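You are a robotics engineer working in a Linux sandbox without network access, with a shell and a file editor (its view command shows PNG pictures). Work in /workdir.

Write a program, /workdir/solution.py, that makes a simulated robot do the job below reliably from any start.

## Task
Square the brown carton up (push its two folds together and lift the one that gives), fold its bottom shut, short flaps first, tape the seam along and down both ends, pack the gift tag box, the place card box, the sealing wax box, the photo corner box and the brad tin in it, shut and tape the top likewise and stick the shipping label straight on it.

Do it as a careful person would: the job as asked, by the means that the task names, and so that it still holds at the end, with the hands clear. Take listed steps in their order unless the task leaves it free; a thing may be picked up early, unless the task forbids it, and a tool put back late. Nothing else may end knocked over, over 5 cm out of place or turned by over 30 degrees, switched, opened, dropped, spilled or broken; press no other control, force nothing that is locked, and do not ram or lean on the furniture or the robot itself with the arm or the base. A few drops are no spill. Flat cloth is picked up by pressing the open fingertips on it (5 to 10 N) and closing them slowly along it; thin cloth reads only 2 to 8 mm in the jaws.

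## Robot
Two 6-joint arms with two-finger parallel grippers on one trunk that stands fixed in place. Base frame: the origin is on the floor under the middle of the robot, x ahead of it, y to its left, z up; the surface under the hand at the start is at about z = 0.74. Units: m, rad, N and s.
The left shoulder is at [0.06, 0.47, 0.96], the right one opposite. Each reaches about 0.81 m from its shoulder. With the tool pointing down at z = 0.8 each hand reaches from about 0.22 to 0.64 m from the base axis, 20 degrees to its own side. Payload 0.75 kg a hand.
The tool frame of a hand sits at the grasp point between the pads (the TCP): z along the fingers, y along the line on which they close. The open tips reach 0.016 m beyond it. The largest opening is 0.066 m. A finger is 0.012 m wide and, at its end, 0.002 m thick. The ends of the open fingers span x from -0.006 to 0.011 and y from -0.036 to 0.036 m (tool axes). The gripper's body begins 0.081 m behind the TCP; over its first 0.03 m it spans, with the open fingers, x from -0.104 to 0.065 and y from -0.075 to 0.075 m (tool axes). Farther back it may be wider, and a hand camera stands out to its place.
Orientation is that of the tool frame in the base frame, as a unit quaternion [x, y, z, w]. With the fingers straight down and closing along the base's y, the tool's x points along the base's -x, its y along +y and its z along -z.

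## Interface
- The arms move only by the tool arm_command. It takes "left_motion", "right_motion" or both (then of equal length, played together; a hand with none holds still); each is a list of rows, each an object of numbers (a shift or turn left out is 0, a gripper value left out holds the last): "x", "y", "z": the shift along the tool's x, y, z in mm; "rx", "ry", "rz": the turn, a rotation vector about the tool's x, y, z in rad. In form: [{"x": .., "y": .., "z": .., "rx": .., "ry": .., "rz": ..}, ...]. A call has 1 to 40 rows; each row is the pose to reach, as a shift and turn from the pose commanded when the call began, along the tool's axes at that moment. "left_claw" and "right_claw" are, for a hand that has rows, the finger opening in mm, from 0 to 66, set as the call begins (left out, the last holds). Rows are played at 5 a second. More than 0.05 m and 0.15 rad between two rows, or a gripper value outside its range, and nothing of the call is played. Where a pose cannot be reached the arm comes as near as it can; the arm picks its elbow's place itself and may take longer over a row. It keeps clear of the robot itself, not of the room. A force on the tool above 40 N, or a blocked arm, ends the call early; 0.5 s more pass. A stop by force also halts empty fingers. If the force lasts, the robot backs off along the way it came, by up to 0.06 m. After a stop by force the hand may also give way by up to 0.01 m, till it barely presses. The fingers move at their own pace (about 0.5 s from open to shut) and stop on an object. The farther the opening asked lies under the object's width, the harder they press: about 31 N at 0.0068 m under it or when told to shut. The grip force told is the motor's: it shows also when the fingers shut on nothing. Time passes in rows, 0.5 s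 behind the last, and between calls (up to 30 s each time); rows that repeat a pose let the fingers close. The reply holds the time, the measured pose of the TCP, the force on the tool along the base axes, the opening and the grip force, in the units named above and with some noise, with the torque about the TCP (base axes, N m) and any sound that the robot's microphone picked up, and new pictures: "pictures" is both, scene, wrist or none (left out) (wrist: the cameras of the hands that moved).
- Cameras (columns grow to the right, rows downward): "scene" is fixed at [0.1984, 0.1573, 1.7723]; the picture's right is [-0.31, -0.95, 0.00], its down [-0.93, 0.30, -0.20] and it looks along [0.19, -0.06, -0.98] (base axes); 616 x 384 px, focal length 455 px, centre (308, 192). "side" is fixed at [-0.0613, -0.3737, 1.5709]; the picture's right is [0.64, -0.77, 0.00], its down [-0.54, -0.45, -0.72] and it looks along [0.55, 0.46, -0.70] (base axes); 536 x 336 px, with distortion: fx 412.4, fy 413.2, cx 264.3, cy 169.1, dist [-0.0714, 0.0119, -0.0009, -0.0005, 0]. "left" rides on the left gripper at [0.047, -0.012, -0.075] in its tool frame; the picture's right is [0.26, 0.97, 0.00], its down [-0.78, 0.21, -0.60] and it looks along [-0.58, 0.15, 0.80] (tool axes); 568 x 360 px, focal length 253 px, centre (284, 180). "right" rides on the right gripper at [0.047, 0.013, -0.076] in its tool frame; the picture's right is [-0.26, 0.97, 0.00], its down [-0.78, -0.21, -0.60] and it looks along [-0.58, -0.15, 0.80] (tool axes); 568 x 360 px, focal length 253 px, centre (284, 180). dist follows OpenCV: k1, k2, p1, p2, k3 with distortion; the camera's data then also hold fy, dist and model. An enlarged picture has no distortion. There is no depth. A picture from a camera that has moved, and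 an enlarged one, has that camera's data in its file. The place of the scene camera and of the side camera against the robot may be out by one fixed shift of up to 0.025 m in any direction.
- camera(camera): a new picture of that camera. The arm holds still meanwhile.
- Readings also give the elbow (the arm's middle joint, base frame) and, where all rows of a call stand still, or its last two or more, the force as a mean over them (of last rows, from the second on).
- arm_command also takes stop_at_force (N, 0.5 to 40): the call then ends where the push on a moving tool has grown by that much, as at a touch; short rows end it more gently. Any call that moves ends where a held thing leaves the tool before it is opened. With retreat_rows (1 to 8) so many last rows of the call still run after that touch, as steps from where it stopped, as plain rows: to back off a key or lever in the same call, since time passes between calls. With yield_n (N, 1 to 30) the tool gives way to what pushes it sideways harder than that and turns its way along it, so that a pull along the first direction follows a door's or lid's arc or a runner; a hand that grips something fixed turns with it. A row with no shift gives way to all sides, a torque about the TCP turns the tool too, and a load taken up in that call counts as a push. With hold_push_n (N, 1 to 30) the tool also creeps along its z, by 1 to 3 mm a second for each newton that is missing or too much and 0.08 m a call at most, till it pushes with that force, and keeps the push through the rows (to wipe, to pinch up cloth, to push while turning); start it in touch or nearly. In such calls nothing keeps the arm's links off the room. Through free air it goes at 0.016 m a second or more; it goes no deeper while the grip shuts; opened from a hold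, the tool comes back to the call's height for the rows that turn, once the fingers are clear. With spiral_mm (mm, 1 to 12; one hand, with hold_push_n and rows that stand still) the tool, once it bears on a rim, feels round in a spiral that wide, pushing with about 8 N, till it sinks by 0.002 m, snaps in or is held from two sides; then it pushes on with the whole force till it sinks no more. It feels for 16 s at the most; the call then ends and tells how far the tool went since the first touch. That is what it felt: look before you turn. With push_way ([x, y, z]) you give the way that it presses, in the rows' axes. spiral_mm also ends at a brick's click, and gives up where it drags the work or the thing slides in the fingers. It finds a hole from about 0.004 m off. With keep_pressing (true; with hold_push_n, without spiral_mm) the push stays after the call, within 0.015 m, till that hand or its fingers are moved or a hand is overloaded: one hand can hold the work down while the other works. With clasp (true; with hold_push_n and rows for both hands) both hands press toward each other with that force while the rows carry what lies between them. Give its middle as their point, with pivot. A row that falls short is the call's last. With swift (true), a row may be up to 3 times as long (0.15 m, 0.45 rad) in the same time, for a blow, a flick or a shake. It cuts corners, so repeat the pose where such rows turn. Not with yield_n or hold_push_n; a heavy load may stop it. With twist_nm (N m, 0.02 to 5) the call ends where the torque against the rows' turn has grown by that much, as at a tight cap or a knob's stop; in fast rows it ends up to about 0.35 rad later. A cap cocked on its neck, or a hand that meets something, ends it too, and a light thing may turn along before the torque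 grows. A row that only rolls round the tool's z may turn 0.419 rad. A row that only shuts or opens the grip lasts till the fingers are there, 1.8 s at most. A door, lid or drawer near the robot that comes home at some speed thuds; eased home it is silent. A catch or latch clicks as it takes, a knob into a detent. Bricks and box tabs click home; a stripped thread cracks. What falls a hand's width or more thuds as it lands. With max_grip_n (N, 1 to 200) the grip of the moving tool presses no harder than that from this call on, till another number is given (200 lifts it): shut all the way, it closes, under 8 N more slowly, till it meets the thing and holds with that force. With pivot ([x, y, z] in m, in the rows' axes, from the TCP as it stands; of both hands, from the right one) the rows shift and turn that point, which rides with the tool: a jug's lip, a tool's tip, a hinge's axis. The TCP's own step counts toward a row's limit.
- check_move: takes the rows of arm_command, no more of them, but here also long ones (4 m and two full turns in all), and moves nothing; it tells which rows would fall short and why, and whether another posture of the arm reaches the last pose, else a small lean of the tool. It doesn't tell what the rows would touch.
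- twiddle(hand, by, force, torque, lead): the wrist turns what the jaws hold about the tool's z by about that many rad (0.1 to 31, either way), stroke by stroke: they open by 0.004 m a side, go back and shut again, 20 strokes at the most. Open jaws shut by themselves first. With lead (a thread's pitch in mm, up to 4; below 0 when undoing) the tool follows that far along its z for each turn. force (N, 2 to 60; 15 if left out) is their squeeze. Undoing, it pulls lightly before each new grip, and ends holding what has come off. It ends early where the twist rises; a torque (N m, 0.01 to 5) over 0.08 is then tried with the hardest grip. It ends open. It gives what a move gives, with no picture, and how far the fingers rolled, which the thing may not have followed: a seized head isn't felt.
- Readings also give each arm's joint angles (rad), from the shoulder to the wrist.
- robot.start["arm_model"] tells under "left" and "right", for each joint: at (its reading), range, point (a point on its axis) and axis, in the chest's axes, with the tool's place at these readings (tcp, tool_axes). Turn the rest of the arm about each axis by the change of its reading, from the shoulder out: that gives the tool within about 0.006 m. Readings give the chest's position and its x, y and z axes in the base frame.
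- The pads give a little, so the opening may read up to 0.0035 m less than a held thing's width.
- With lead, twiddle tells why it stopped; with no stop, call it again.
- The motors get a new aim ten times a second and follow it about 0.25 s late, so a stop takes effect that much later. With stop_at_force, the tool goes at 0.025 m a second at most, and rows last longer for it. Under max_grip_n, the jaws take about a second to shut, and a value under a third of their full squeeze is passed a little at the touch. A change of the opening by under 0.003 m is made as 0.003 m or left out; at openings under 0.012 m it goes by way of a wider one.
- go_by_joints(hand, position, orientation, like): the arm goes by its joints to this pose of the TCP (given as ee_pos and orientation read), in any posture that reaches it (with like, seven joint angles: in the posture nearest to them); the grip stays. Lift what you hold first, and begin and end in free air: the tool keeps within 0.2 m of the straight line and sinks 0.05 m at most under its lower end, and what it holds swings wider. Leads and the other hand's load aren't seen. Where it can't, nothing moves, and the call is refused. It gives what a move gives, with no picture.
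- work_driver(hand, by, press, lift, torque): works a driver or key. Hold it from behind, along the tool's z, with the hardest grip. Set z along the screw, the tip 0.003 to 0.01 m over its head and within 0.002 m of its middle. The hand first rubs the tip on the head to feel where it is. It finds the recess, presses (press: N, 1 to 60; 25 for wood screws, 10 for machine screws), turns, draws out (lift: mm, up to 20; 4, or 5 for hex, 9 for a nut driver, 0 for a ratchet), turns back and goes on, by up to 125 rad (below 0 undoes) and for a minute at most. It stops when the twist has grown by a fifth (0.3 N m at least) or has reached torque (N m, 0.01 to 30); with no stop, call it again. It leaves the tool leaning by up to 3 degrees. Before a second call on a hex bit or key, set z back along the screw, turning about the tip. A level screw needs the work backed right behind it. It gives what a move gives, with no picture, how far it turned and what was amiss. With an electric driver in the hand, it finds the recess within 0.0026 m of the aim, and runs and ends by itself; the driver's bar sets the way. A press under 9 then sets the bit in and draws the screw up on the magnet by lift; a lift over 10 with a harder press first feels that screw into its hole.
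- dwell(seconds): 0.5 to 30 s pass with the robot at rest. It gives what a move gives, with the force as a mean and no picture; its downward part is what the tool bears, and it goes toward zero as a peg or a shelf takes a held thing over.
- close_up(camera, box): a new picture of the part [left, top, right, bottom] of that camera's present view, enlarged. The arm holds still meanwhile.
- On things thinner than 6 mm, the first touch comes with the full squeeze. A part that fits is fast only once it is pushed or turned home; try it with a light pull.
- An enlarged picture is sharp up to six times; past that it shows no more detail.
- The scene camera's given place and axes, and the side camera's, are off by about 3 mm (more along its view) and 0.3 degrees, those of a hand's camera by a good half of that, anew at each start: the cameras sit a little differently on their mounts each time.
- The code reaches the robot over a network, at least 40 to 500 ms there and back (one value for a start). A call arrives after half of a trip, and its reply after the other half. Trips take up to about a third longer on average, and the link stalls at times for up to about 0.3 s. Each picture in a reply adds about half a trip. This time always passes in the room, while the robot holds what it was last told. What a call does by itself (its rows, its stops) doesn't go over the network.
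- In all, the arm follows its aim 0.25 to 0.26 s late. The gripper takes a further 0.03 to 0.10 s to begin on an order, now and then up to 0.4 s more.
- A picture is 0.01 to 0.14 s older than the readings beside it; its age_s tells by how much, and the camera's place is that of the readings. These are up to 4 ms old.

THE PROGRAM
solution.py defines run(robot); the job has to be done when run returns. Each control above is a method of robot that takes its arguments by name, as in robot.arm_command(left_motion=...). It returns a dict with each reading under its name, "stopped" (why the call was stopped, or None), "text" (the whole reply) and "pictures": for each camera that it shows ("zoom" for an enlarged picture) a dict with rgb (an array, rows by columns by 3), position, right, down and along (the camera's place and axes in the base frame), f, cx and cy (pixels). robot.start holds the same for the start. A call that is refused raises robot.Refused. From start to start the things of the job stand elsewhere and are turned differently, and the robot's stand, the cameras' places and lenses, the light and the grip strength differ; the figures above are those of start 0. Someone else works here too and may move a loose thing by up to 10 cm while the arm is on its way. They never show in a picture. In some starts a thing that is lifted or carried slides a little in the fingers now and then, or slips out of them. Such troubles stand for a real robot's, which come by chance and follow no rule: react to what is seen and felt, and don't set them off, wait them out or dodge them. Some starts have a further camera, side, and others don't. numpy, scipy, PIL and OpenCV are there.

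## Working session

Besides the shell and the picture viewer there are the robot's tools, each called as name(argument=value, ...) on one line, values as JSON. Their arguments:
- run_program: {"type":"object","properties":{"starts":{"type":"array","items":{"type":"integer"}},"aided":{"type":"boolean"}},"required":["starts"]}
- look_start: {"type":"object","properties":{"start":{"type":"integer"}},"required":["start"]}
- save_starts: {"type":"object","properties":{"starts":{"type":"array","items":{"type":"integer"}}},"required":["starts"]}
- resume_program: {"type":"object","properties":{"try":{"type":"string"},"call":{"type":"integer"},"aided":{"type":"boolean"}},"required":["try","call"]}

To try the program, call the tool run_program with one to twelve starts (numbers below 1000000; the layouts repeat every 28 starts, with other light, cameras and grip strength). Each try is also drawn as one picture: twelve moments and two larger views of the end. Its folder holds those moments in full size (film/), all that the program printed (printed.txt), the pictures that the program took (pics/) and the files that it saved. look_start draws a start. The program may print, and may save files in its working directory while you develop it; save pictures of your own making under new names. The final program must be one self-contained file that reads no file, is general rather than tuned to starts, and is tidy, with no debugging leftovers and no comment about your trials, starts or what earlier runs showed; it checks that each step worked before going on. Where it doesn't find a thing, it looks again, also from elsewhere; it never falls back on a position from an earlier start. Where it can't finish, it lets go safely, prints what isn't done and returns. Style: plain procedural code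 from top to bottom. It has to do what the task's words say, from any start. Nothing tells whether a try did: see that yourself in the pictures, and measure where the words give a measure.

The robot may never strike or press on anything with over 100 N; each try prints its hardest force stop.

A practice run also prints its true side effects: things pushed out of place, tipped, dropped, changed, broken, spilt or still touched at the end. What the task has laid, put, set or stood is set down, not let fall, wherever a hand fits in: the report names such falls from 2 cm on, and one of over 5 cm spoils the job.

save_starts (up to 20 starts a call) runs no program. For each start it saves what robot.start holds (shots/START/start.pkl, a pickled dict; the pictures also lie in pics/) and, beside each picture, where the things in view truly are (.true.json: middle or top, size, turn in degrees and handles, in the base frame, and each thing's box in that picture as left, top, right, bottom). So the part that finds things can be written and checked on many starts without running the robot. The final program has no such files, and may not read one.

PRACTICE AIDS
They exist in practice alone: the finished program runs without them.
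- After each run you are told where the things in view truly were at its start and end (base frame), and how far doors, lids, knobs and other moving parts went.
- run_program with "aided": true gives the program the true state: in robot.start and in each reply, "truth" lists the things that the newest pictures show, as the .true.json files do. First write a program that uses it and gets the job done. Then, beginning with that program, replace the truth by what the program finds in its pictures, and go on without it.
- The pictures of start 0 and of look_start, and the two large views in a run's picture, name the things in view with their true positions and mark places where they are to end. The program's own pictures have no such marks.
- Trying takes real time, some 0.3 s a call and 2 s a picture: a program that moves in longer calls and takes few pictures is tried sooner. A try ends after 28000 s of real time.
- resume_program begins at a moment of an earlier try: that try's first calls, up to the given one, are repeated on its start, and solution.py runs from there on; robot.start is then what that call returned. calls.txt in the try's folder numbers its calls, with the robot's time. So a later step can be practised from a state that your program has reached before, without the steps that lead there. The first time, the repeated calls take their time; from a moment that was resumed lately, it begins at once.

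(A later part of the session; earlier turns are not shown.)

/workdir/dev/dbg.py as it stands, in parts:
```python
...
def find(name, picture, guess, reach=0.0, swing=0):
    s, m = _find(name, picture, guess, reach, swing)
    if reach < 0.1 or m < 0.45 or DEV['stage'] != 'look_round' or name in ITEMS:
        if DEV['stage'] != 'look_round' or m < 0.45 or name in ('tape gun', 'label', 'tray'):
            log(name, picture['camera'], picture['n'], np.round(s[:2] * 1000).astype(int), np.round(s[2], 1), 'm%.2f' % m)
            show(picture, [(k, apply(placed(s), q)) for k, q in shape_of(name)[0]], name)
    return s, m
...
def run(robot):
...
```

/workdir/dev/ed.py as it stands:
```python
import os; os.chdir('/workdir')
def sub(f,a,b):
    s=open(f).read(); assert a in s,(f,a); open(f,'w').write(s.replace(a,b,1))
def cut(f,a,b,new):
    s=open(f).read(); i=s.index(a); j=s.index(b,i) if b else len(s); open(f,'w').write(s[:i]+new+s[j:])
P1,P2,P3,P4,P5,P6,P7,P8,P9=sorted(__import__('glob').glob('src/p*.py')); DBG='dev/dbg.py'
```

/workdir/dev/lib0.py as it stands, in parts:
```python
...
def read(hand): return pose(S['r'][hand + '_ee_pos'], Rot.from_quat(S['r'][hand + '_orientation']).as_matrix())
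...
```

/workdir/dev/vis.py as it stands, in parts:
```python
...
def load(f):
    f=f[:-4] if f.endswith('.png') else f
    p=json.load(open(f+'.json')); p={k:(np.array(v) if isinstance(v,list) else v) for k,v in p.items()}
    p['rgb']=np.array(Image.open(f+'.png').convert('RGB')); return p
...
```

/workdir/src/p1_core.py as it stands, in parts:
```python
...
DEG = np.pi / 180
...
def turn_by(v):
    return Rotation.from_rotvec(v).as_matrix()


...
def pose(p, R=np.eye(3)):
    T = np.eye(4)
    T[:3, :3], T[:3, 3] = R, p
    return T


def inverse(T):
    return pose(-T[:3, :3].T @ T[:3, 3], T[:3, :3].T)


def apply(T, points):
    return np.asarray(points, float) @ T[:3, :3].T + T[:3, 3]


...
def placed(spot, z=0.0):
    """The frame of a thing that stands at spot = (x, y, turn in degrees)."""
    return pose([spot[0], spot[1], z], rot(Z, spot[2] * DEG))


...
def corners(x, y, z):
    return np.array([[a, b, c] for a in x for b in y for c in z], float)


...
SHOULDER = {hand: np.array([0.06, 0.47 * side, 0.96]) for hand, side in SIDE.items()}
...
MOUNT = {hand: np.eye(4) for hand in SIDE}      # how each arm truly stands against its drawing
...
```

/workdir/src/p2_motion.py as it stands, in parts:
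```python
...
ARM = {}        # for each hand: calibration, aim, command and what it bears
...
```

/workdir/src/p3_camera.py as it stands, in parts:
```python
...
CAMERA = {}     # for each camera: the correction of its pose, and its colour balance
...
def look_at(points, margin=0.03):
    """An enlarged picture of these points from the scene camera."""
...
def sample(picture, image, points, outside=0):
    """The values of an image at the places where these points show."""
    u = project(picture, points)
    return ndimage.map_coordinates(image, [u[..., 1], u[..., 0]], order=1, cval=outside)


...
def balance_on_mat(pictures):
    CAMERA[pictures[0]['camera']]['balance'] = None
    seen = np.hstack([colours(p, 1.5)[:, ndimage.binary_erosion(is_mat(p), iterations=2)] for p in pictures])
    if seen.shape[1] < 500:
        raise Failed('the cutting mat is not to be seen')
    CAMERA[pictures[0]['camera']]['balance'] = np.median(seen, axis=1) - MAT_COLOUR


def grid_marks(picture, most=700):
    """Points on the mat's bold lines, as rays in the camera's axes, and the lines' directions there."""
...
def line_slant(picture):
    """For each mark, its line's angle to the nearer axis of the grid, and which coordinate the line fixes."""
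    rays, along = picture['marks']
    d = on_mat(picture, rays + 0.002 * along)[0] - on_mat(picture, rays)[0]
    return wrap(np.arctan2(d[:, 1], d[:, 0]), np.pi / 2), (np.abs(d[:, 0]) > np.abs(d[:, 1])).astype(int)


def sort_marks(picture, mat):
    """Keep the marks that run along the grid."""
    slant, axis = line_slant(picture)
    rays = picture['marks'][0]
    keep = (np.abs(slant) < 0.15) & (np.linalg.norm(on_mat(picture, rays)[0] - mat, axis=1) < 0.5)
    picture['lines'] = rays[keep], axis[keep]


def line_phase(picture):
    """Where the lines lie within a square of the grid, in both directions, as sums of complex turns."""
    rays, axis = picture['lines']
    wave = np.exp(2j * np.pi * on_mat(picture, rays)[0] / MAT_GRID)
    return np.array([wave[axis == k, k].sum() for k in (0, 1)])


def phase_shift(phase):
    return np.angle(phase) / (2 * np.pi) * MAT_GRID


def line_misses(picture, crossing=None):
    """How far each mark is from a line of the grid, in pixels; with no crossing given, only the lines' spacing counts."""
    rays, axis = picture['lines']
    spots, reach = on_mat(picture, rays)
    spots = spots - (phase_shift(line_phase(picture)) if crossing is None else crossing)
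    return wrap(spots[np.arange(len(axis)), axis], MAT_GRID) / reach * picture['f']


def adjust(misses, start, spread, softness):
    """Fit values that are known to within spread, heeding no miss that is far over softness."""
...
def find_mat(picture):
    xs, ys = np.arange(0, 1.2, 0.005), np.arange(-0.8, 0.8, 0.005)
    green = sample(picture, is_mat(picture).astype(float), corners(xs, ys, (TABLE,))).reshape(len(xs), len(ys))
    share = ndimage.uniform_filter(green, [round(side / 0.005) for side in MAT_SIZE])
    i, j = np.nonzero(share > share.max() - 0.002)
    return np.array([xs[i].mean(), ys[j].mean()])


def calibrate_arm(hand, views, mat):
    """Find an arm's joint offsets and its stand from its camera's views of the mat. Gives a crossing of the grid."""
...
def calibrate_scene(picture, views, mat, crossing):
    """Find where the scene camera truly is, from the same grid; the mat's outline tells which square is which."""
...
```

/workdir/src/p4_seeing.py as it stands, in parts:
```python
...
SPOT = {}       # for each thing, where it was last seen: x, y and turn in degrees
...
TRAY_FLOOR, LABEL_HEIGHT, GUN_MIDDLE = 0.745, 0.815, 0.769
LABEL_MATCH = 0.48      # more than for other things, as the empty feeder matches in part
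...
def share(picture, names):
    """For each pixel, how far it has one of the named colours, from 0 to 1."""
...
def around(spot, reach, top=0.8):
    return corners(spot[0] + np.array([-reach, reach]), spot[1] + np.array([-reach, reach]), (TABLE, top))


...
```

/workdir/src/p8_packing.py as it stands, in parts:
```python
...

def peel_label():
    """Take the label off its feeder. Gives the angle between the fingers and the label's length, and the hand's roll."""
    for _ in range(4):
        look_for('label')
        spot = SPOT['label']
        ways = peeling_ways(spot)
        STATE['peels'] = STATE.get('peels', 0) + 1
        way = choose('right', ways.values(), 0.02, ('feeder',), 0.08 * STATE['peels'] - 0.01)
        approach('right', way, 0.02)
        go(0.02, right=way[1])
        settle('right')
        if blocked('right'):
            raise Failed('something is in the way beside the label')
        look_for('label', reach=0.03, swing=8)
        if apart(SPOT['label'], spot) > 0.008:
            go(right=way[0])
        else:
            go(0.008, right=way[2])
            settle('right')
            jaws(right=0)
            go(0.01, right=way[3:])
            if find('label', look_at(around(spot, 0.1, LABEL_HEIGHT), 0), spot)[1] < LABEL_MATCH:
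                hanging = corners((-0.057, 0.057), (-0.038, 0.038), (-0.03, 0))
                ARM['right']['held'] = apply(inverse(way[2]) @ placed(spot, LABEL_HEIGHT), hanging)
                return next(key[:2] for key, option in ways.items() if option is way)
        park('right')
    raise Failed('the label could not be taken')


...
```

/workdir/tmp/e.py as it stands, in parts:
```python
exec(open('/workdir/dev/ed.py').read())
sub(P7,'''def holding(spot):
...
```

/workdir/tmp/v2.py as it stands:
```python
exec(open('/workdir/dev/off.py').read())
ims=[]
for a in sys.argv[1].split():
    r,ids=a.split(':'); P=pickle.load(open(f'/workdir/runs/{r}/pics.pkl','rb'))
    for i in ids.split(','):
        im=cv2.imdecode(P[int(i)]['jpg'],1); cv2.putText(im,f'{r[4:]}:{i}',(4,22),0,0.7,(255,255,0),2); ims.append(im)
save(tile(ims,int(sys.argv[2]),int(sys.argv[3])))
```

View /workdir/tmp/a.png

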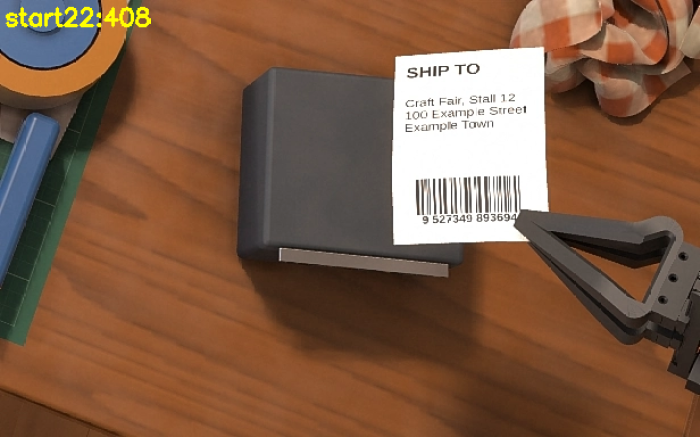

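```bash
cd /workdir; python3 - <<'E'
exec(open('/workdir/dev/ed.py').read())
sub(P8,"""            if find('label', look_at(around(spot, 0.1, LABEL_HEIGHT), 0), spot)[1] < LABEL_MATCH:
""","""            if not label_on_feeder():
""")
sub(P8,"""def peel_label():
""","""def label_on_feeder():
    picture = look_at(around(SPOT['label'], 0.1, LABEL_HEIGHT), 0)
    face = corners(np.arange(-0.05, 0.05, 0.005), np.arange(-0.03, 0.03, 0.005), (LABEL_HEIGHT,))
    return sample(picture, share(picture, 'white'), apply(placed(SPOT['label']), face)).mean() > 0.5


def peel_label():
""")
E
cat src/p3_camera.py; ./lg 119_start24 '' 200 | head -40
```

```text
# ------------------------------------------------------------------ cameras

CAMERA = {}     # for each camera: the correction of its pose, and its colour balance
MAT_SIZE, MAT_GRID, MAT_TOP = (0.45, 0.6), 0.05, TABLE + 0.0005
MAT_COLOUR = np.array([-0.35, -0.27, np.log(135)])
SURVEY = [[0.6, 0.2, 1.6, 0.0, 1.45, -0.5], [1.2, 0.6, 1.4, -0.8, 1.3, -1.2], [1.0, 0.3, 1.45, 0.4, 1.4, 0.9],
          [0.2, 0.3, 2.1, 2.0, 0.8, 1.4], [1.2, 0.7, 1.3, 2.0, -0.9, 1.3], [0.2, 0.4, 1.9, -1.9, -0.9, -2.3]]


def camera_pose(picture):
    """Where a picture was truly taken from."""
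    name, told = picture['camera'], picture['told']
    if name in SIDE:
        q = picture['joints']
        return forward(name, q + ARM[name]['offset']) @ inverse(nominal(name, q)) @ told @ CAMERA[name]['error']
    return told @ CAMERA[name]['error']


def take(name, box=None):
    """A picture from a camera, or an enlarged part of one."""
    if box is None:
        shot = call('camera', camera=name)['pictures'][name]
    else:
        shot = call('close_up', camera=name, box=[int(round(v)) for v in box])['pictures']['zoom']
    picture = dict(camera=name, rgb=np.asarray(shot['rgb']), f=shot['f'], centre=np.array([shot['cx'], shot['cy']]) - 0.5,
                   told=pose(shot['position'], frame(shot['along'], np.asarray(shot['right']))),
                   joints=joints(name) if name in SIDE else None)
    CAMERA.setdefault(name, dict(error=np.eye(4), balance=None))
    picture['pose'] = camera_pose(picture)
    if box is None:
        CAMERA[name]['whole'] = picture
    return picture


def project(picture, points):
    p = (np.asarray(points, float) - picture['pose'][:3, 3]) @ picture['pose'][:3, :3]
    return picture['centre'] + picture['f'] * p[..., :2] / np.maximum(p[..., 2:], 0.01)


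def look_at(points, margin=0.03):
    """An enlarged picture of these points from the scene camera."""
    whole = CAMERA['scene']['whole']
    size = np.array(whole['rgb'].shape[1::-1])
    u = project(whole, points)
    pad = margin * whole['f'] / np.linalg.norm(np.mean(points, 0) - whole['pose'][:3, 3])
    half = size / 2 * np.clip(((np.ptp(u, axis=0) + 2 * pad) / size).max(), 1 / 6, 1)
    middle = np.clip((u.min(0) + u.max(0)) / 2, half, size - half)
    return take('scene', np.r_[middle - half, middle + half])


def sample(picture, image, points, outside=0):
    """The values of an image at the places where these points show."""
    u = project(picture, points)
    return ndimage.map_coordinates(image, [u[..., 1], u[..., 0]], order=1, cval=outside)


def colours(picture, blur=0.8):
    """Redness and blueness against green, and brightness, as logarithms, with the camera's cast taken out."""
    rgb = np.log(cv2.GaussianBlur(picture['rgb'].astype(np.float32), (0, 0), blur) + 3)
    raw = np.dstack([rgb[..., 0] - rgb[..., 1], rgb[..., 2] - rgb[..., 1], rgb[..., 1]])
    balance = CAMERA[picture['camera']]['balance']
    return np.moveaxis(raw - (0 if balance is None else balance.astype(np.float32)), 2, 0)


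def is_mat(picture):
    red, blue, light = colours(picture, 1.5)
    return (red < -0.13) & (red > -0.62) & (blue < -0.11) & (light > 3.3)


def balance_on_mat(pictures):
    CAMERA[pictures[0]['camera']]['balance'] = None
    seen = np.hstack([colours(p, 1.5)[:, ndimage.binary_erosion(is_mat(p), iterations=2)] for p in pictures])
    if seen.shape[1] < 500:
        raise Failed('the cutting mat is not to be seen')
    CAMERA[pictures[0]['camera']]['balance'] = np.median(seen, axis=1) - MAT_COLOUR


def grid_marks(picture, most=700):
    """Points on the mat's bold lines, as rays in the camera's axes, and the lines' directions there."""
    grey = np.log(picture['rgb'].astype(np.float32).sum(2) + 10)

    def slope(order, sigma=1.0):
        return ndimage.gaussian_filter(grey, sigma, order=order)

    xx, yy, xy = slope((0, 2)), slope((2, 0)), slope((1, 1))
    bend = (xx + yy) / 2 - np.hypot((xx - yy) / 2, xy)
    double = np.where(bend < 0, bend ** 2, 0) * np.exp(1j * np.arctan2(2 * xy, xx - yy))
    along = np.angle(ndimage.gaussian_filter(double.real, 2) + 1j * ndimage.gaussian_filter(double.imag, 2)) / 2
    nx, ny = -np.sin(along), np.cos(along)
    off = -(slope((0, 1)) * nx + slope((1, 0)) * ny) / np.minimum(bend, -1e-6)
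    inside = ndimage.binary_erosion(ndimage.binary_closing(is_mat(picture), iterations=2), iterations=3)
    v, u = np.nonzero(inside & (np.abs(off) < 0.6) & (bend < -0.004))
    bold = np.argsort(bend[v, u])[:int(0.35 * len(u))]
    pick = bold[::len(bold) // most + 1]
    v, u = v[pick], u[pick]
    spots = np.c_[u + (off * nx)[v, u], v + (off * ny)[v, u]]
    return (np.c_[(spots - picture['centre']) / picture['f'], np.ones(len(u))],
            np.c_[np.cos(along[v, u]), np.sin(along[v, u]), np.zeros(len(u))])


def on_mat(picture, rays):
    """Where rays meet the mat, and how far away that is."""
    C = camera_pose(picture)
    d = rays @ C[:3, :3].T
    reach = (C[2, 3] - MAT_TOP) / np.maximum(-d[:, 2], 0.05)
    return C[:2, 3] + d[:, :2] * reach[:, None], reach


def line_slant(picture):
    """For each mark, its line's angle to the nearer axis of the grid, and which coordinate the line fixes."""
    rays, along = picture['marks']
    d = on_mat(picture, rays + 0.002 * along)[0] - on_mat(picture, rays)[0]
    return wrap(np.arctan2(d[:, 1], d[:, 0]), np.pi / 2), (np.abs(d[:, 0]) > np.abs(d[:, 1])).astype(int)


def sort_marks(picture, mat):
    """Keep the marks that run along the grid."""
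    slant, axis = line_slant(picture)
    rays = picture['marks'][0]
    keep = (np.abs(slant) < 0.15) & (np.linalg.norm(on_mat(picture, rays)[0] - mat, axis=1) < 0.5)
    picture['lines'] = rays[keep], axis[keep]


def line_phase(picture):
    """Where the lines lie within a square of the grid, in both directions, as sums of complex turns."""
    rays, axis = picture['lines']
    wave = np.exp(2j * np.pi * on_mat(picture, rays)[0] / MAT_GRID)
    return np.array([wave[axis == k, k].sum() for k in (0, 1)])


def phase_shift(phase):
    return np.angle(phase) / (2 * np.pi) * MAT_GRID


def line_misses(picture, crossing=None):
    """How far each mark is from a line of the grid, in pixels; with no crossing given, only the lines' spacing counts."""
    rays, axis = picture['lines']
    spots, reach = on_mat(picture, rays)
    spots = spots - (phase_shift(line_phase(picture)) if crossing is None else crossing)
    return wrap(spots[np.arange(len(axis)), axis], MAT_GRID) / reach * picture['f']


def adjust(misses, start, spread, softness):
    """Fit values that are known to within spread, heeding no miss that is far over softness."""
    x = start / spread
    for _ in range(4):
        r = misses(x * spread) / softness
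        J = np.array([(misses((x + 1e-4 * e) * spread) / softness - r) / 1e-4 for e in np.eye(len(x))]).T
        J[np.abs(J).max(1) > 1e4] = 0
        for _ in range(8):
            weight = 0.2 / (1 + r * r) ** 2
            step = -np.linalg.solve(J.T @ (J * weight[:, None]) + np.eye(len(x)), J.T @ (weight * r) + x)
            x, r = x + step, r + J @ step
    return x * spread


def find_mat(picture):
    xs, ys = np.arange(0, 1.2, 0.005), np.arange(-0.8, 0.8, 0.005)
    green = sample(picture, is_mat(picture).astype(float), corners(xs, ys, (TABLE,))).reshape(len(xs), len(ys))
    share = ndimage.uniform_filter(green, [round(side / 0.005) for side in MAT_SIZE])
    i, j = np.nonzero(share > share.max() - 0.002)
    return np.array([xs[i].mean(), ys[j].mean()])


def calibrate_arm(hand, views, mat):
    """Find an arm's joint offsets and its stand from its camera's views of the mat. Gives a crossing of the grid."""
    spread = np.array([0.02, 0.008, 0.008, 0.04, 0.04, 0.05] + [0.0012] * 3 + [0.003] * 3 + [0.008, 0.008, 0.002, 0.1, 0.1])
    foot = pose(SHOULDER[hand] - 0.12 * Z)

    def over_views(measure):
        def misses(x):
            ARM[hand]['offset'] = x[:6]
            CAMERA[hand]['error'] = pose(x[6:9], turn_by(x[9:12]))
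            MOUNT[hand] = foot @ pose(x[14] * Z, turn_by([x[12], x[13], 0])) @ inverse(foot)
            return np.concatenate([measure(view, x[15:]) for view in views])
        return misses

    x = np.zeros(17)
    for softness in (0.15, 0.05):
        x = adjust(over_views(lambda view, _: line_slant(view)[0]), x, spread, softness)
    for view in views:
        sort_marks(view, mat)
    for softness in (3, 1):
        x = adjust(over_views(lambda view, _: line_misses(view)), x, spread, softness)
    x[15:] = phase_shift(sum(line_phase(view) for view in views))
    for softness in (6, 2, 0.6, 0.3):
        x = adjust(over_views(line_misses), x, spread, softness)
    over_views(line_misses)(x)
    return x[15:], sum(np.sum(np.abs(line_misses(view, x[15:])) < 1.5) > max(80, 0.45 * len(view['lines'][1])) for view in views)


def calibrate_scene(picture, views, mat, crossing):
    """Find where the scene camera truly is, from the same grid; the mat's outline tells which square is which."""
    spread = np.array([0.02] * 3 + [0.005] * 3)
    told = picture['told'][:3, :3]

    def use(x):
        CAMERA['scene']['error'] = pose(x[:3] @ told, turn_by(x[3:]))
        for seen in [picture, CAMERA['scene']['whole']] + views:
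            seen['pose'] = camera_pose(seen)

    def misses(x):
        use(x)
        return line_misses(picture, crossing)

    def phase(height):
        use(np.r_[0, 0, height, 0, 0, 0])
        return line_phase(picture)

    sort_marks(picture, mat)
    height = max(np.arange(-0.04, 0.041, 0.005), key=lambda h: np.abs(phase(h)).sum())
    shift = wrap(crossing - phase_shift(phase(height)), MAT_GRID)
    spots = corners(mat[0] + np.arange(-0.3, 0.3, 0.007), mat[1] + np.arange(-0.38, 0.38, 0.007), (TABLE,))
    near = sum(sample(view, is_mat(view) - 1.0 * (colours(view)[0] > 0.15), spots) for view in views)
    green = is_mat(picture) - 1.0 * (colours(picture)[0] > 0.15)

    def likeness(x):
        use(x)
        return near @ sample(picture, green, spots)

    squares = corners((-MAT_GRID, 0, MAT_GRID), (-MAT_GRID, 0, MAT_GRID), (0,))
    x = max((np.r_[shift + step[:2], height, 0, 0, 0] for step in squares), key=likeness)
    for softness in (3, 1, 0.5):
        x = adjust(misses, x, spread, softness)
    return np.mean(np.abs(misses(x)) < 1)


def join_arms(crossings):
    """Shift the arms' stands so that both see the grid in the same place."""
    apart = wrap(crossings['left'] - crossings['right'], MAT_GRID)
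    for hand, side in SIDE.items():
        MOUNT[hand] = shifted(MOUNT[hand], np.r_[-side * apart / 2, 0])
    return crossings['left'] - apart / 2


def survey(hand, mat, nudge):
    """Calibrate one arm from pictures of the mat."""
    views = []
    for q in SURVEY:
        travel(hand, q + np.array([nudge, 0, 0, 0, 0, nudge]))
        views.append(take(hand))
    park(hand)
    balance_on_mat(views)
    for view in views:
        view['marks'] = grid_marks(view)
    before = ARM[hand]['offset']
    crossing, good = calibrate_arm(hand, views, mat)
    ARM[hand]['q'] = ARM[hand]['q'] + ARM[hand]['offset'] - before
    return crossing, good, views


def calibrate():
    """Bring both arms and the scene camera into the frame of the cutting mat's grid."""
    BLOCKS['unknown'] = [((0.9, 0, 0), 0.8, 2, 0.82), ((0.95, 0, 0), 0.3, 0.4, 1.05)]
    park()
    whole = take('scene')
    balance_on_mat([whole])
    mat = find_mat(whole)
    picture = look_at(corners(mat[0] + np.array([-0.22, 0.22]), mat[1] + np.array([-0.3, 0.3]), (TABLE,)), 0)
    balance_on_mat([picture])
    picture['marks'] = grid_marks(picture)
    crossings, views = {}, []
    for hand in SIDE:
        for nudge in (0, 0.15, -0.15):
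            crossings[hand], good, seen = survey(hand, mat, nudge)
            if good >= 5:
                break
        else:
            raise Failed(f'the {hand} arm could not be calibrated')
        views += seen
    if calibrate_scene(picture, views, mat, join_arms(crossings)) < 0.4:
        raise Failed('the scene camera could not be calibrated')
    STATE['mat'] = find_mat(whole)
  98 FAILED calibrate calibrate Failed the left arm could not be calibrated ['calibrate:819']
 193 FAILED calibrate calibrate Failed the left arm could not be calibrated ['calibrate:819']
 287 FAILED calibrate calibrate Failed the left arm could not be calibrated ['calibrate:819']
 410 offsets [-0.1 -0.5 -0.   0.3  0.3  1.6] [ 0.2 -0.3  0.1 -0.4 -1.6 -3.2] mat [0.54  0.003]
 410 MARK look_round call 270 real 258
 410 place card box scene 90 [569 298] 4.0 m0.44
 410 sealing wax box scene 90 [433 389] 1.5 m0.44
 410 carton 91 flat [466  39] 89.0 [90  0  0  0  0] m0.98 d [-34  36] 
 410 carton 92 flat [466  38] 89.0 [90  0  0  0  0] m0.98 d [ 0 -1] 
 410 MARK square_up call 277 real 264
 424 carton 93 flat [465  38] 89.5 [90  0  0  0  0] m0.62 d [0 0] 
 432 carton 94 flat [391  14] 97.0 [90  0  0  0  0] m0.53 d [6 2] 
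 438 carton 95 flat [390  15] 96.5 [90  0  0  0  0] m0.91 d [-1  1] 
 467 carton 96 lying [380  63] 96.5 [80  1 -2  4 -2] m0.91 d [ -4 -11] 
 467 carton 96 lying [379  92] 97.2 [55  0  4  1 -2] m0.71 d [-5 18] 
 467 carton 96 lying [382 109] 96.0 [38  0  3  0 -5] m0.62 d [-2 35] 
 467 carton 96 lying [398 119] 96.7 [26  3  3 -3 -7] m0.58 d [14 45] 
 467 MARK stand_on_top call 304 real 299
 480 carton 97 lying [381  63] 96.5 [80  1 -2  1 -3] m0.91 d [0 1] {'lw': 74}
 506 carton 98 inverted [390 100] 90.8 [90  0  1  1  7] m0.62 d [ 0 -4] 
 506 MARK fold_shut call 323 real 319
 520 carton 99 inverted [390 102] 90.8 [89  0  2  0  5] m0.61 d [1 2] {'lw': 88}
 538 carton 100 inverted [404 -30] 136.9 [82 -1  2  2  0] m0.85 d [ 2 -3] 
 547 carton 101 inverted [404 -30] 137.1 [82 -1  1  2  0] m0.84 d [0 0] {'lw': 82}
 557 STOP arm_command stopped in row 3 (right hand): the held thing left the tool; the commanded  l [339  59 888] F[ 2 -4  2] r [504 -77 880] F[ 0  0 -1]
 562 STOP arm_command stopped in row 1 (left hand): the held thing left the tool; the commanded p l [339  58 886] F[ 0 -2  2] r [508 -81 883] F[0 1 1]
 563 STOP go_by_joints stopped (left hand): the held thing left the tool; the commanded pose is no l [339  57 887] F[ 2 -3  3] r [508 -80 883] F[1 0 1]
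 578 carton 102 inverted [402 -29] 134.6 [88 -2 90  1 98] m0.88 d [-3  2] 
 585 carton 103 inverted [403 -27] 134.6 [88  0 91 -1 94] m0.90 d [2 2] {'lb': 96, 'lw': 88, 'rb': 99}
 600 carton 104 inverted [406 -24] 133.6 [88 75 90 65 90] m0.86 d [3 3] 
 600 MARK lay_strip call 372 real 384
 600 carton 105 inverted [407 -24] 133.6 [88 72 90 62 92] m0.86 d [ 1 -1] 
 616 STOP arm_command stopped in row 1 (right hand): the force on the tool passed its limit at 40 l [ 264  700 1007] F[2 4 4] r [ 447 -260  744] F[-3 -4  0]
 617 FAILED lay_strip lay_strip Failed stopped in row 1 (right hand): the force on the tool passed its limit at 40 N (t ['lay_strip:1865', 'pick_gun:1736', 'jaws:542', 'play:2190', 'play:403', 'carry_
 625 carton 109 inverted [407 -25] 133.6 [88 73 90 64 94] m0.86 d [-1 -1] 
 647 grip 113 F33 seat [-2.   0.  -0.3  1.3] w21.7 roller [-319   53  -90] true [-1.9 -1.1 -0.3  1.9] [-319   50  -89]
 653 grip 115 F34 seat [-3.   0.   1.   1.3] w21.7 roller [-343   33  104] true [-1.9 -0.6  2.4 -2.1] [-344   34  102]
 660 carton 117 inverted [407 -25] 133.6 [88 73 90 64 94] m0.86 d [0 0] {'bb': 46, 'fb': 45, 'lb': 96, 'lw': 87, 'rb': 99}
 672 grip 118 F33 seat [-2.3  0.   1.1  1.4] w21.7 roller [-154   -4   -6] true [-1.6 -0.5  3.5 -1.6] [-152   -4   -9]
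 689 grip 120 F34 seat [-2.  -0.  -0.5  2.3] w21.7 roller [-109   -1   35] true [-1.5 -1.4 -0.8 -2.1] [-114    1   35]
```

```bash
cd /workdir; cat dev/off.py; python3 tmp/v2.py "119_start24:2,3,4,5,6,7" 3 500
```

```text
import sys, pickle, glob, time
from PIL import Image
for _f in sorted(glob.glob('/workdir/src/p*.py')): exec(compile(open(_f).read(), _f, 'exec'))
np.set_printoptions(precision=4, suppress=True, linewidth=200)
for h in SIDE: ARM[h] = dict(offset=np.zeros(6), q=HOME.copy(), way=np.zeros(6), bias=np.zeros(6), lag=LAG.copy(), seen=[], load=NO_FORCE, push=NO_FORCE, held=np.zeros((0, 3)), opening=0.066)
DBG = False
def conv(name, shot, q=None):
    p = dict(camera=name, rgb=shot['rgb'], f=shot['f'], centre=np.array([shot['cx'], shot['cy']]) - 0.5, told=pose(shot['position'], frame(shot['along'], np.asarray(shot['right']))), joints=q)
    CAMERA.setdefault(name, dict(error=np.eye(4), balance=None)); p['pose'] = camera_pose(p); return p
def save(im, f='/workdir/tmp/a.png'): Image.fromarray(np.ascontiguousarray(im)).save(f)
def tile(ims, cols, w=380):
    ims = [cv2.resize(i, (w, int(w * 0.625)), interpolation=cv2.INTER_AREA) for i in ims]; ims += [ims[0] * 0] * (-len(ims) % cols)
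    return np.vstack([np.hstack(ims[k:k + cols]) for k in range(0, len(ims), cols)])
def calib(run, views=None, verbose=True):
    CAMERA.clear()
    for h in SIDE: ARM[h]['offset'] = np.zeros(6); MOUNT[h] = np.eye(4)
    d = pickle.load(open(run + '/data.pkl', 'rb')); t = time.time()
    P = {k: conv('scene', d[k]) for k in ('scene', 'mat', 'gun', 'tray')}; CAMERA['scene']['whole'] = P['scene']
    V = [conv(h, s, q) for i, (h, q, s) in enumerate(d['views']) if views is None or i % 6 in views]
    balance_on_mat([P['mat']])
    for h in SIDE: balance_on_mat([v for v in V if v['camera'] == h])
    mat = find_mat(P['scene'])
    for v in V + [P['mat']]: v['marks'] = grid_marks(v)
    R = {h: calibrate_arm(h, [v for v in V if v['camera'] == h], mat) for h in SIDE}
    grid = join_arms({h: R[h][0] for h in SIDE}); s = calibrate_scene(P['mat'], V, mat, grid)
    for p in P.values(): p['pose'] = camera_pose(p)
    if verbose:
        print(run[5:], 'L', np.round(ARM['left']['offset'] / DEG, 1), 'R', np.round(ARM['right']['offset'] / DEG, 1), 'grid', np.round(grid % 0.05 * 1000, 1), 'apart', np.round(wrap(R['left'][0] - R['right'][0], .05) * 1000), 'scene', np.round((P['mat']['pose'] - P['mat']['told'])[:3, 3] * 1000), round(s, 2), 'good', [int(R[h][1]) for h in SIDE], 't%.0f' % (time.time() - t))
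    return d, P, V, grid
def rect(p, z, x0, x1, y0, y1, res=0.0005, grid=0.02):
    xs = np.arange(x1, x0, -res); ys = np.arange(y1, y0, -res)
    u = project(p, corners(xs, ys, (z,))).reshape(len(xs), len(ys), 2).astype(np.float32)
    im = cv2.remap(p['rgb'], u[..., 0], u[..., 1], cv2.INTER_CUBIC)
    for x in np.arange(np.ceil(x0 / grid) * grid, x1, grid) if grid else []:
        r = int(round((x1 - x) / res)); im[r:r + 1, ::5] = (255, 255, 0); cv2.putText(im, f'{x:.2f}', (0, r), 0, 0.35, (255, 255, 0))
    for y in np.arange(np.ceil(y0 / grid) * grid, y1, grid) if grid else []:
        c = int(round((y1 - y) / res)); im[::5, c:c + 1] = (255, 255, 0); cv2.putText(im, f'{y:.2f}', (c, 10), 0, 0.3, (255, 255, 0))
    return im
def restore(run, stage=None):
    f = (sorted(glob.glob(f'/workdir/runs/{run}/marks/*{stage or ""}.pkl')) or [open(f'/workdir/runs/{run}/log.txt').readline().split()[2]])[-1]
    for k, v in pickle.load(open(f, 'rb'))[0].items(): globals()[k].update(v)
    P = pickle.load(open(f'/workdir/runs/{run}/pics.pkl', 'rb'))
    for p in P: p['rgb'] = cv2.imdecode(p['jpg'], 1)
    return P
def outline(p, parts, im=None, c=(255, 0, 255)):
    im = p['rgb'].copy() if im is None else im; L = paint(p, parts); im[cv2.dilate(L, np.ones((2, 2), np.uint8)) != cv2.erode(L, np.ones((2, 2), np.uint8))] = c; return im
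```

View /workdir/tmp/a.png

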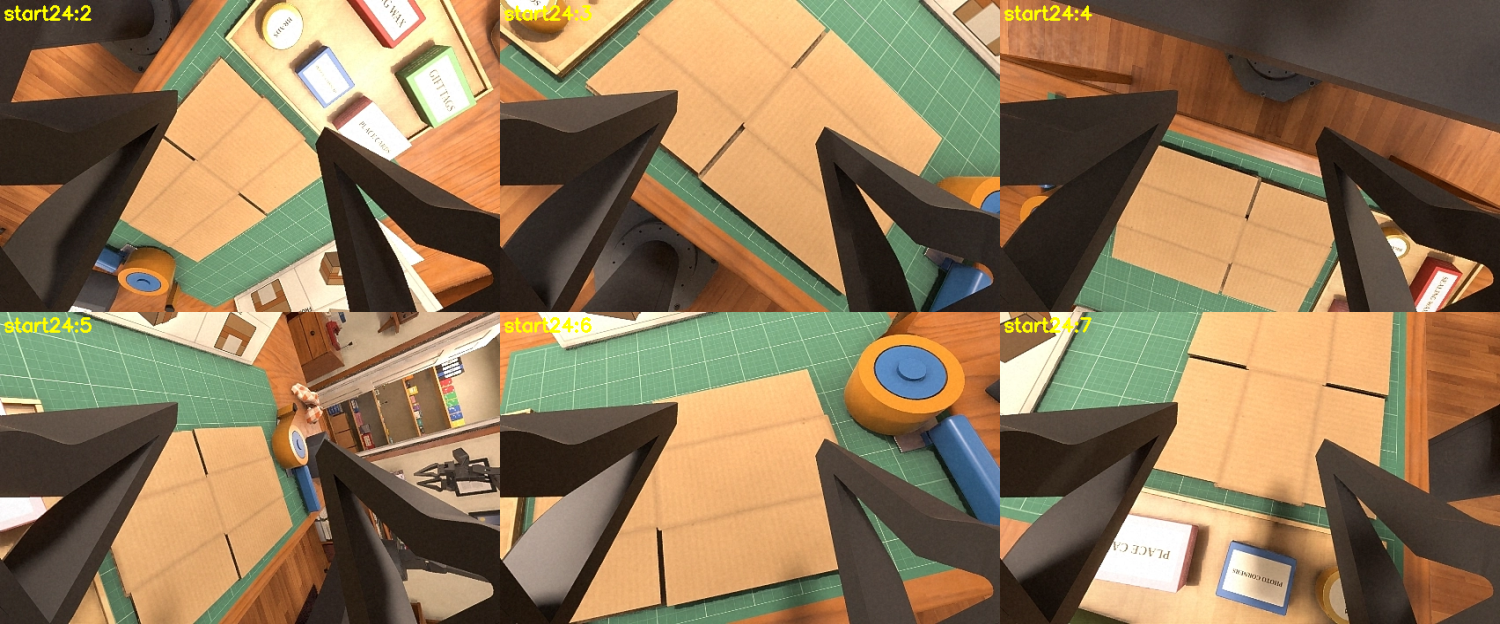

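```bash
cd /workdir; cat > tmp/c11.py <<'E'
exec(open('/workdir/dev/off.py').read())
from multiprocessing import Pool
def one(run):
    P=pickle.load(open(f'/workdir/runs/{run}/pics.pkl','rb'))
    out=[]
    for p in P[:60]: p['rgb']=cv2.imdecode(p['jpg'],1)
    CAMERA.clear(); CAMERA['scene']=dict(error=np.eye(4),balance=None)
    w=P[0]; w['pose']=w['told']; balance_on_mat([w]); mat=find_mat(w)
    i=2; n=0
    while n<(3 if '24' in run[-2:] else 2):
        V=P[i:i+6]; h=V[0]['camera']; i+=6; n+=1
        if h=='scene': break
        CAMERA[h]=dict(error=np.eye(4),balance=None); balance_on_mat(V)
        for v in V: v['marks']=grid_marks(v)
        c,g=calibrate_arm(h,V,mat)
        out.append(f"{run[4:]} {h[0]} g{g} "+' '.join(f"{np.sum(np.abs(line_misses(v,c))<1.5)}/{len(v['lines'][1])}" for v in V)+' '+str(np.round(ARM[h]['offset']/DEG,1)))
    return '\n'.join(out)
runs=sorted(r.split('/')[-1] for r in glob.glob('/workdir/runs/119_*'))
print('\n'.join(Pool(6).map(one,runs)))
E
nproc; python3 tmp/c11.py
```

```text
2
start16 l g6 329/525 266/448 218/296 286/410 274/432 177/371 [ 0.8 -0.2  0.1 -2.4  0.2  1.9]
start16 r g6 268/389 286/486 258/361 246/393 287/463 225/432 [ 1.5 -0.6  0.3 -4.3 -2.   0.7]
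start17 l g6 308/403 316/474 338/379 328/433 383/502 311/483 [-0.8  0.4 -0.1  2.5  0.2 -2. ]
start17 r g6 256/376 249/404 305/328 304/397 300/411 278/389 [ 0.1  0.3 -0.  -0.3 -0.2 -2.1]
start19 l g6 354/388 359/479 270/330 298/344 404/505 302/465 [ 1.   0.1  0.3 -2.9  1.4  1.2]
start19 r g6 219/456 275/387 308/371 343/469 348/464 241/481 [ 2.   0.2  0.  -6.4 -1.1  0.1]
start20 l g6 350/422 288/466 295/395 380/513 318/465 214/405 [ 0.7 -0.4  0.7 -1.8  0.4  2.7]
start20 r g6 271/428 237/491 189/263 307/417 285/439 289/462 [-1.4  0.1  0.2  4.3 -0.1 -0.3]
start21 l g6 324/410 273/436 292/380 271/392 239/398 293/523 [ 0.2 -0.1 -0.3 -0.2 -3.2  1.4]
start21 r g5 387/493 277/484 284/340 331/455 276/431 214/489 [ 1.2 -0.   0.6 -3.8  1.3 -1.9]
start22 l g6 253/410 228/435 336/454 226/331 272/395 212/431 [-1.   0.2  0.1  3.6  1.4 -2.2]
start22 r g6 254/402 265/465 267/377 340/433 397/516 235/434 [-0.1  0.4 -0.2  0.5  0.2 -1.4]
start23 l g6 260/405 279/495 329/398 306/441 291/434 270/465 [-0.5  0.2  0.2  2.   0.5 -2.8]
start23 r g6 307/358 309/444 334/418 254/364 418/478 265/376 [ 0.3  0.2  0.2 -1.2 -2.   1.5]
start24 l g1 139/362 100/407 143/310 130/491 47/374 139/407 [-0.5 -0.6 -0.9  0.4  0.5  1.4]
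start24 l g0 128/423 154/464 97/235 101/366 97/362 123/425 [-0.2 -0.4 -0.6  0.9  0.5  1.4]
start24 l g5 255/365 231/479 238/403 324/428 299/454 233/523 [-0.1 -0.5 -0.1  0.3  0.3  1.6]
start25 l g6 367/439 318/498 389/493 389/484 326/510 310/544 [ 0.2  0.1 -0.1  0.2 -2.   1. ]
start25 r g6 330/463 288/427 351/417 295/395 389/546 303/534 [ 0.5 -0.1  0.1 -1.9 -0.7 -0.1]
start26 l g6 259/411 289/528 356/428 193/242 310/509 260/475 [-0.4  0.3  0.2  1.2  1.1 -0.6]
start26 r g6 345/487 283/541 331/443 300/408 311/479 293/538 [-1.1  0.2 -0.5  3.5  0.2 -0.7]
start27 l g6 364/441 326/482 295/393 323/422 307/450 330/518 [ 0.2  0.3  0.  -0.6 -0.4  3.3]
start27 r g6 312/458 242/430 260/350 257/372 277/483 235/406 [-0.1  0.4 -0.2  0.5 -0.2  0.5]
start9 l g6 383/468 346/506 346/380 352/438 363/453 328/485 [-0.2 -0.  -0.3  0.5 -0.7 -3.7]
start9 r g6 323/437 302/457 263/280 290/372 312/431 278/421 [-0.   0.1  0.   0.2  0.3  0.8]
```

```bash
cd /workdir; cat > tmp/c12.py <<'E'
exec(open('/workdir/dev/off.py').read())
from multiprocessing import Pool
def cal(hand, views, mat):
    spread = np.array([0.02, 0.008, 0.008, 0.04, 0.04, 0.05] + [0.0012] * 3 + [0.003] * 3 + [0.008, 0.008, 0.002, 0.1, 0.1])
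    foot = pose(SHOULDER[hand] - 0.12 * Z)
    def over_views(measure):
        def misses(x):
            ARM[hand]['offset'] = x[:6]
            CAMERA[hand]['error'] = pose(x[6:9], turn_by(x[9:12]))
            MOUNT[hand] = foot @ pose(x[14] * Z, turn_by([x[12], x[13], 0])) @ inverse(foot)
            return np.concatenate([measure(view, x[15:]) for view in views])
        return misses
    x = np.zeros(17); o=''
    def sh(t):
        over_views(lambda v,_: np.zeros(1))(x)
        return f'\n   {t} {np.round(x[:6]/DEG,1)} mount {np.round(x[12:14]/DEG,1)} ph '+' '.join(str(np.round(phase_shift(line_phase(v))*1000).astype(int))+'%.1f'%(np.abs(line_phase(v)).sum()/len(v['lines'][1])) for v in views)
    for softness in (0.15, 0.05):
        x = adjust(over_views(lambda view, _: line_slant(view)[0]), x, spread, softness)
    for view in views: sort_marks(view, mat)
    o+=sh('slant')
    for softness in (3, 1):
        x = adjust(over_views(lambda view, _: line_misses(view)), x, spread, softness)
    o+=sh('space')
    x[15:] = phase_shift(sum(line_phase(view) for view in views))
    for softness in (6, 2, 0.6, 0.3):
        x = adjust(over_views(line_misses), x, spread, softness)
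    o+=sh('final')
    return o
P=pickle.load(open(f'/workdir/runs/119_start24/pics.pkl','rb'))
for p in P[:30]: p['rgb']=cv2.imdecode(p['jpg'],1)
CAMERA['scene']=dict(error=np.eye(4),balance=None)
w=P[0]; w['pose']=w['told']; balance_on_mat([w]); mat=find_mat(w)
for i in (2,8,14):
    V=P[i:i+6]; h='left'
    CAMERA[h]=dict(error=np.eye(4),balance=None); balance_on_mat(V)
    for v in V: v['marks']=grid_marks(v)
    print(i,cal(h,V,mat))
E
python3 tmp/c12.py
```

```text
2 
   slant [ 0.3 -0.2 -0.2  0.   0.2  2. ] mount [-0.1 -0.1] ph [ 12 -20]0.6 [ 18 -18]0.5 [ 21 -12]0.7 [ -2 -16]0.6 [ 19 -11]0.5 [  3 -15]0.6
   space [ 0.4 -0.3 -0.2  0.4 -0.6  3. ] mount [ 0.4 -0.5] ph [-24  22]0.7 [18 25]0.6 [-23 -10]0.8 [-3 -9]0.6 [17 -5]0.4 [  0 -18]0.7
   final [-0.5 -0.6 -0.9  0.4  0.5  1.4] mount [ 0.5 -0.4] ph [-24 -21]0.7 [-19 -17]0.6 [-20 -16]0.8 [ 24 -24]0.5 [-21 -14]0.4 [ 25 -17]0.6
8 
   slant [ 0.3 -0.2 -0.2 -0.2  0.1  2.7] mount [-0.1 -0.1] ph [ 21 -12]0.7 [-24 -23]0.7 [-20  -5]0.7 [ -4 -12]0.6 [ 20 -12]0.5 [  4 -11]0.5
   space [ 0.7 -0.2 -0.2  0.3  0.2  2.7] mount [ 0.5 -0.1] ph [ 14 -17]0.6 [ 14 -19]0.6 [24 -6]0.7 [ -7 -16]0.6 [ 19 -14]0.4 [  4 -13]0.5
   final [-0.2 -0.4 -0.6  0.9  0.5  1.4] mount [-0.2  0.2] ph [ 17 -20]0.6 [-25 -17]0.7 [-24 -16]0.7 [20 21]0.5 [ 23 -16]0.5 [ 21 -19]0.6
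14 
   slant [-0.1 -0.3 -0.3  0.  -0.   1.6] mount [-0.  -0.2] ph [ 16 -21]0.7 [ 14 -16]0.5 [-25  -9]0.7 [  3 -12]0.7 [10 -9]0.6 [ 10 -17]0.4
   space [ 0.7 -0.2 -0.5  1.1 -1.1  1.4] mount [0. 0.] ph [25  1]0.4 [-8 17]0.4 [-25  21]0.7 [ 1 -9]0.7 [-8 -8]0.7 [ 4 18]0.5
   final [-0.1 -0.5 -0.1  0.3  0.3  1.6] mount [-0.1  0.5] ph [  1 -12]0.6 [  0 -10]0.4 [ 7 -9]0.4 [  1 -11]0.7 [  1 -10]0.7 [  0 -13]0.2
```

```bash
cd /workdir; python3 - <<'E'
exec(open('/workdir/dev/ed.py').read())
cut(P3,"""    x = np.zeros(17)
    for softness in (0.15, 0.05):""","""def calibrate_scene(""",'''    def fit(measure, x, softnesses):
        for softness in softnesses:
            x = adjust(over_views(measure), x, spread, softness)
        return x

    def hits(x):
        return np.sum(np.abs(over_views(line_misses)(x)) < 1)

    slanted = fit(lambda view, _: line_slant(view)[0], np.zeros(17), (0.15, 0.05))
    for view in views:
        sort_marks(view, mat)
    phases = [phase_shift(line_phase(view)) for view in views]
    spaced = fit(lambda view, _: line_misses(view), slanted, (3, 1))
    starts = [np.r_[spaced[:15], phase_shift(sum(map(line_phase, views)))]] + [np.r_[slanted[:15], phase] for phase in phases]
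    x = fit(line_misses, max((fit(line_misses, start, (6, 2)) for start in starts), key=hits), (0.6, 0.3))
    over_views(line_misses)(x)
    return x[15:], sum(np.sum(np.abs(line_misses(view, x[15:])) < 1.5) > max(80, 0.45 * len(view['lines'][1])) for view in views)


''')
E
grep -n "def calibrate_scene" -B4 src/p3_camera.py | head; sed -i "s/3 if '24' in run\[-2:\] else 2/9 if '24' in run[-2:] else 2/; s/P\[:60\]/P[:80]/" tmp/c11.py; time python3 tmp/c11.py
```

```text
195-    over_views(line_misses)(x)
196-    return x[15:], sum(np.sum(np.abs(line_misses(view, x[15:])) < 1.5) > max(80, 0.45 * len(view['lines'][1])) for view in views)
197-
198-
199:def calibrate_scene(picture, views, mat, crossing):
start16 l g6 329/525 266/448 218/296 286/410 274/432 177/371 [ 0.8 -0.2  0.1 -2.4  0.2  1.9]
start16 r g6 268/389 286/486 258/361 246/393 287/463 225/432 [ 1.5 -0.6  0.3 -4.3 -2.   0.7]
start17 l g6 308/403 316/474 338/379 328/433 383/502 311/483 [-0.8  0.4 -0.1  2.5  0.2 -2. ]
start17 r g6 256/376 249/404 305/328 304/397 300/411 278/389 [ 0.1  0.3 -0.  -0.3 -0.2 -2.1]
start19 l g6 354/388 359/479 270/330 298/344 404/505 302/465 [ 1.   0.1  0.3 -2.9  1.4  1.2]
start19 r g6 219/456 275/387 308/371 343/469 348/464 241/481 [ 2.   0.2 -0.  -6.4 -1.1  0.1]
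start20 l g6 350/422 288/466 295/395 380/513 318/465 214/405 [ 0.7 -0.4  0.7 -1.8  0.4  2.7]
start20 r g6 271/428 237/491 189/263 307/417 285/439 289/462 [-1.4  0.1  0.2  4.3 -0.1 -0.3]
start21 l g6 324/410 273/436 292/380 271/392 239/398 293/523 [ 0.2 -0.1 -0.3 -0.2 -3.2  1.4]
start21 r g5 387/493 277/484 284/340 331/455 276/431 214/489 [ 1.2 -0.   0.6 -3.8  1.3 -1.9]
start22 l g6 253/410 228/435 336/454 226/331 272/395 212/431 [-1.   0.2  0.1  3.6  1.4 -2.2]
start22 r g6 254/402 265/465 267/377 340/433 397/516 235/434 [-0.1  0.4 -0.2  0.5  0.2 -1.4]
start23 l g6 260/405 279/495 329/398 306/441 291/434 270/465 [-0.5  0.2  0.2  2.   0.5 -2.8]
start23 r g6 307/358 309/444 334/418 254/364 418/478 265/376 [ 0.3  0.2  0.2 -1.2 -2.   1.5]
start24 l g6 212/362 194/407 183/310 311/491 198/374 221/407 [-0.1 -0.4 -0.1  0.3  0.3  1.6]
start24 l g4 239/423 204/464 86/235 248/366 175/362 200/425 [-0.1 -0.5 -0.1  0.3  0.3  1.6]
start24 l g5 255/365 231/479 238/403 324/428 299/454 233/523 [-0.1 -0.5 -0.1  0.3  0.3  1.6]
start25 l g6 367/439 318/498 389/493 389/484 326/510 310/544 [ 0.2  0.1 -0.1  0.2 -2.   1. ]
start25 r g6 330/463 288/427 351/417 295/395 389/546 303/534 [ 0.5 -0.1  0.1 -1.9 -0.7 -0.1]
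start26 l g6 259/411 289/528 356/428 193/242 310/509 260/475 [-0.4  0.3  0.2  1.2  1.1 -0.6]
start26 r g6 345/487 283/541 331/443 300/408 311/479 293/538 [-1.1  0.2 -0.5  3.5  0.2 -0.7]
start27 l g6 364/441 326/482 295/393 323/422 307/450 330/518 [ 0.2  0.3  0.  -0.6 -0.4  3.3]
start27 r g6 312/458 242/430 260/350 257/372 277/483 235/406 [-0.1  0.4 -0.2  0.5 -0.2  0.5]
start9 l g6 383/468 346/506 346/380 352/438 363/453 328/485 [-0.2 -0.  -0.3  0.5 -0.7 -3.7]
start9 r g6 323/437 302/457 263/280 290/372 312/431 278/421 [-0.   0.1  0.   0.2  0.3  0.8]
real	0m37.131s
user	1m10.558s
sys	0m1.389s
```

```bash
cd /workdir; grep -n "force on the tool" runs/119_start24/log.txt runs/119_start20/log.txt | cut -c1-600; grep -n "" runs/119_start24/calls.txt | sed -n '378,392p' | cut -c1-220; awk '$1>=608 && $1<=620' runs/119_start24/moves.txt | cut -c1-220
```

```text
runs/119_start24/log.txt:39: 616 STOP arm_command stopped in row 1 (right hand): the force on the tool passed its limit at 40 l [ 264  700 1007] F[2 4 4] r [ 447 -260  744] F[-3 -4  0]
runs/119_start24/log.txt:40: 617 FAILED lay_strip lay_strip Failed stopped in row 1 (right hand): the force on the tool passed its limit at 40 N (t ['lay_strip:1865', 'pick_gun:1736', 'jaws:542', 'play:2190', 'play:403', 'carry_on:416']
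runs/119_start20/log.txt:11: 107 STOP arm_command stopped in row 6 (left hand): the force on the tool passed its limit at 40  l [336 149 742] F[0 1 3] r [ 378 -218  773] F[ 0 -3  3]
runs/119_start20/log.txt:12: 108 FAILED square_up square_up Failed stopped in row 6 (left hand): the force on the tool passed its limit at 40 N (th ['square_up:1332', 'open_out:1308', 'go:445', 'play:2190', 'play:403', 'carry_on:416']
378:378 610.2 s arm_command
379:379 610.4 s camera
380:380 612.4 s arm_command
381:381 613.3 s arm_command
382:382 614.2 s arm_command
383:383 615.1 s arm_command
384:384 616.0 s arm_command
385:385 616.9 s go_by_joints
386:386 618.2 s arm_command
387:387 619.9 s arm_command
388:388 621.8 s go_by_joints
389:389 623.7 s go_by_joints
390:390 624.6 s go_by_joints
391:391 624.8 s close_up
392:392 625.2 s close_up
 610.2 378 r [ 445 -258  822] err [ 1.3  1.4 -0.8] push [0. 0. 0.] F [-7. -4.  4.] w50.0
 612.4 380 r [ 445 -258  742] err [-1.   0.5  1.5] push [0. 0. 0.] F [-1. -1. 15.] w49.7
 613.3 381 r [ 445 -258  742] err [-0.   0.9  1.5] push [0. 0. 0.] F [-2.  0. 14.] w50.0
 614.2 382 r [ 445 -258  742] err [0.9 1.  1.5] push [0. 0. 0.] F [-5. -0. 19.] w50.4
 615.1 383 r [ 445 -258  742] err [1.4 1.  1.9] push [0. 0. 0.] F [-4.  0. 15.] w50.4
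 618.2 386 r [ 447 -260  744] err [3.1 2.2 2. ] push [0. 0. 0.] F [-2. -1. -6.] w47.6
 619.9 387 r [ 447 -260  884] err [2.7 1.4 9.9] push [0. 0. 0.] F [ 0.  0. -7.] w47.6
```

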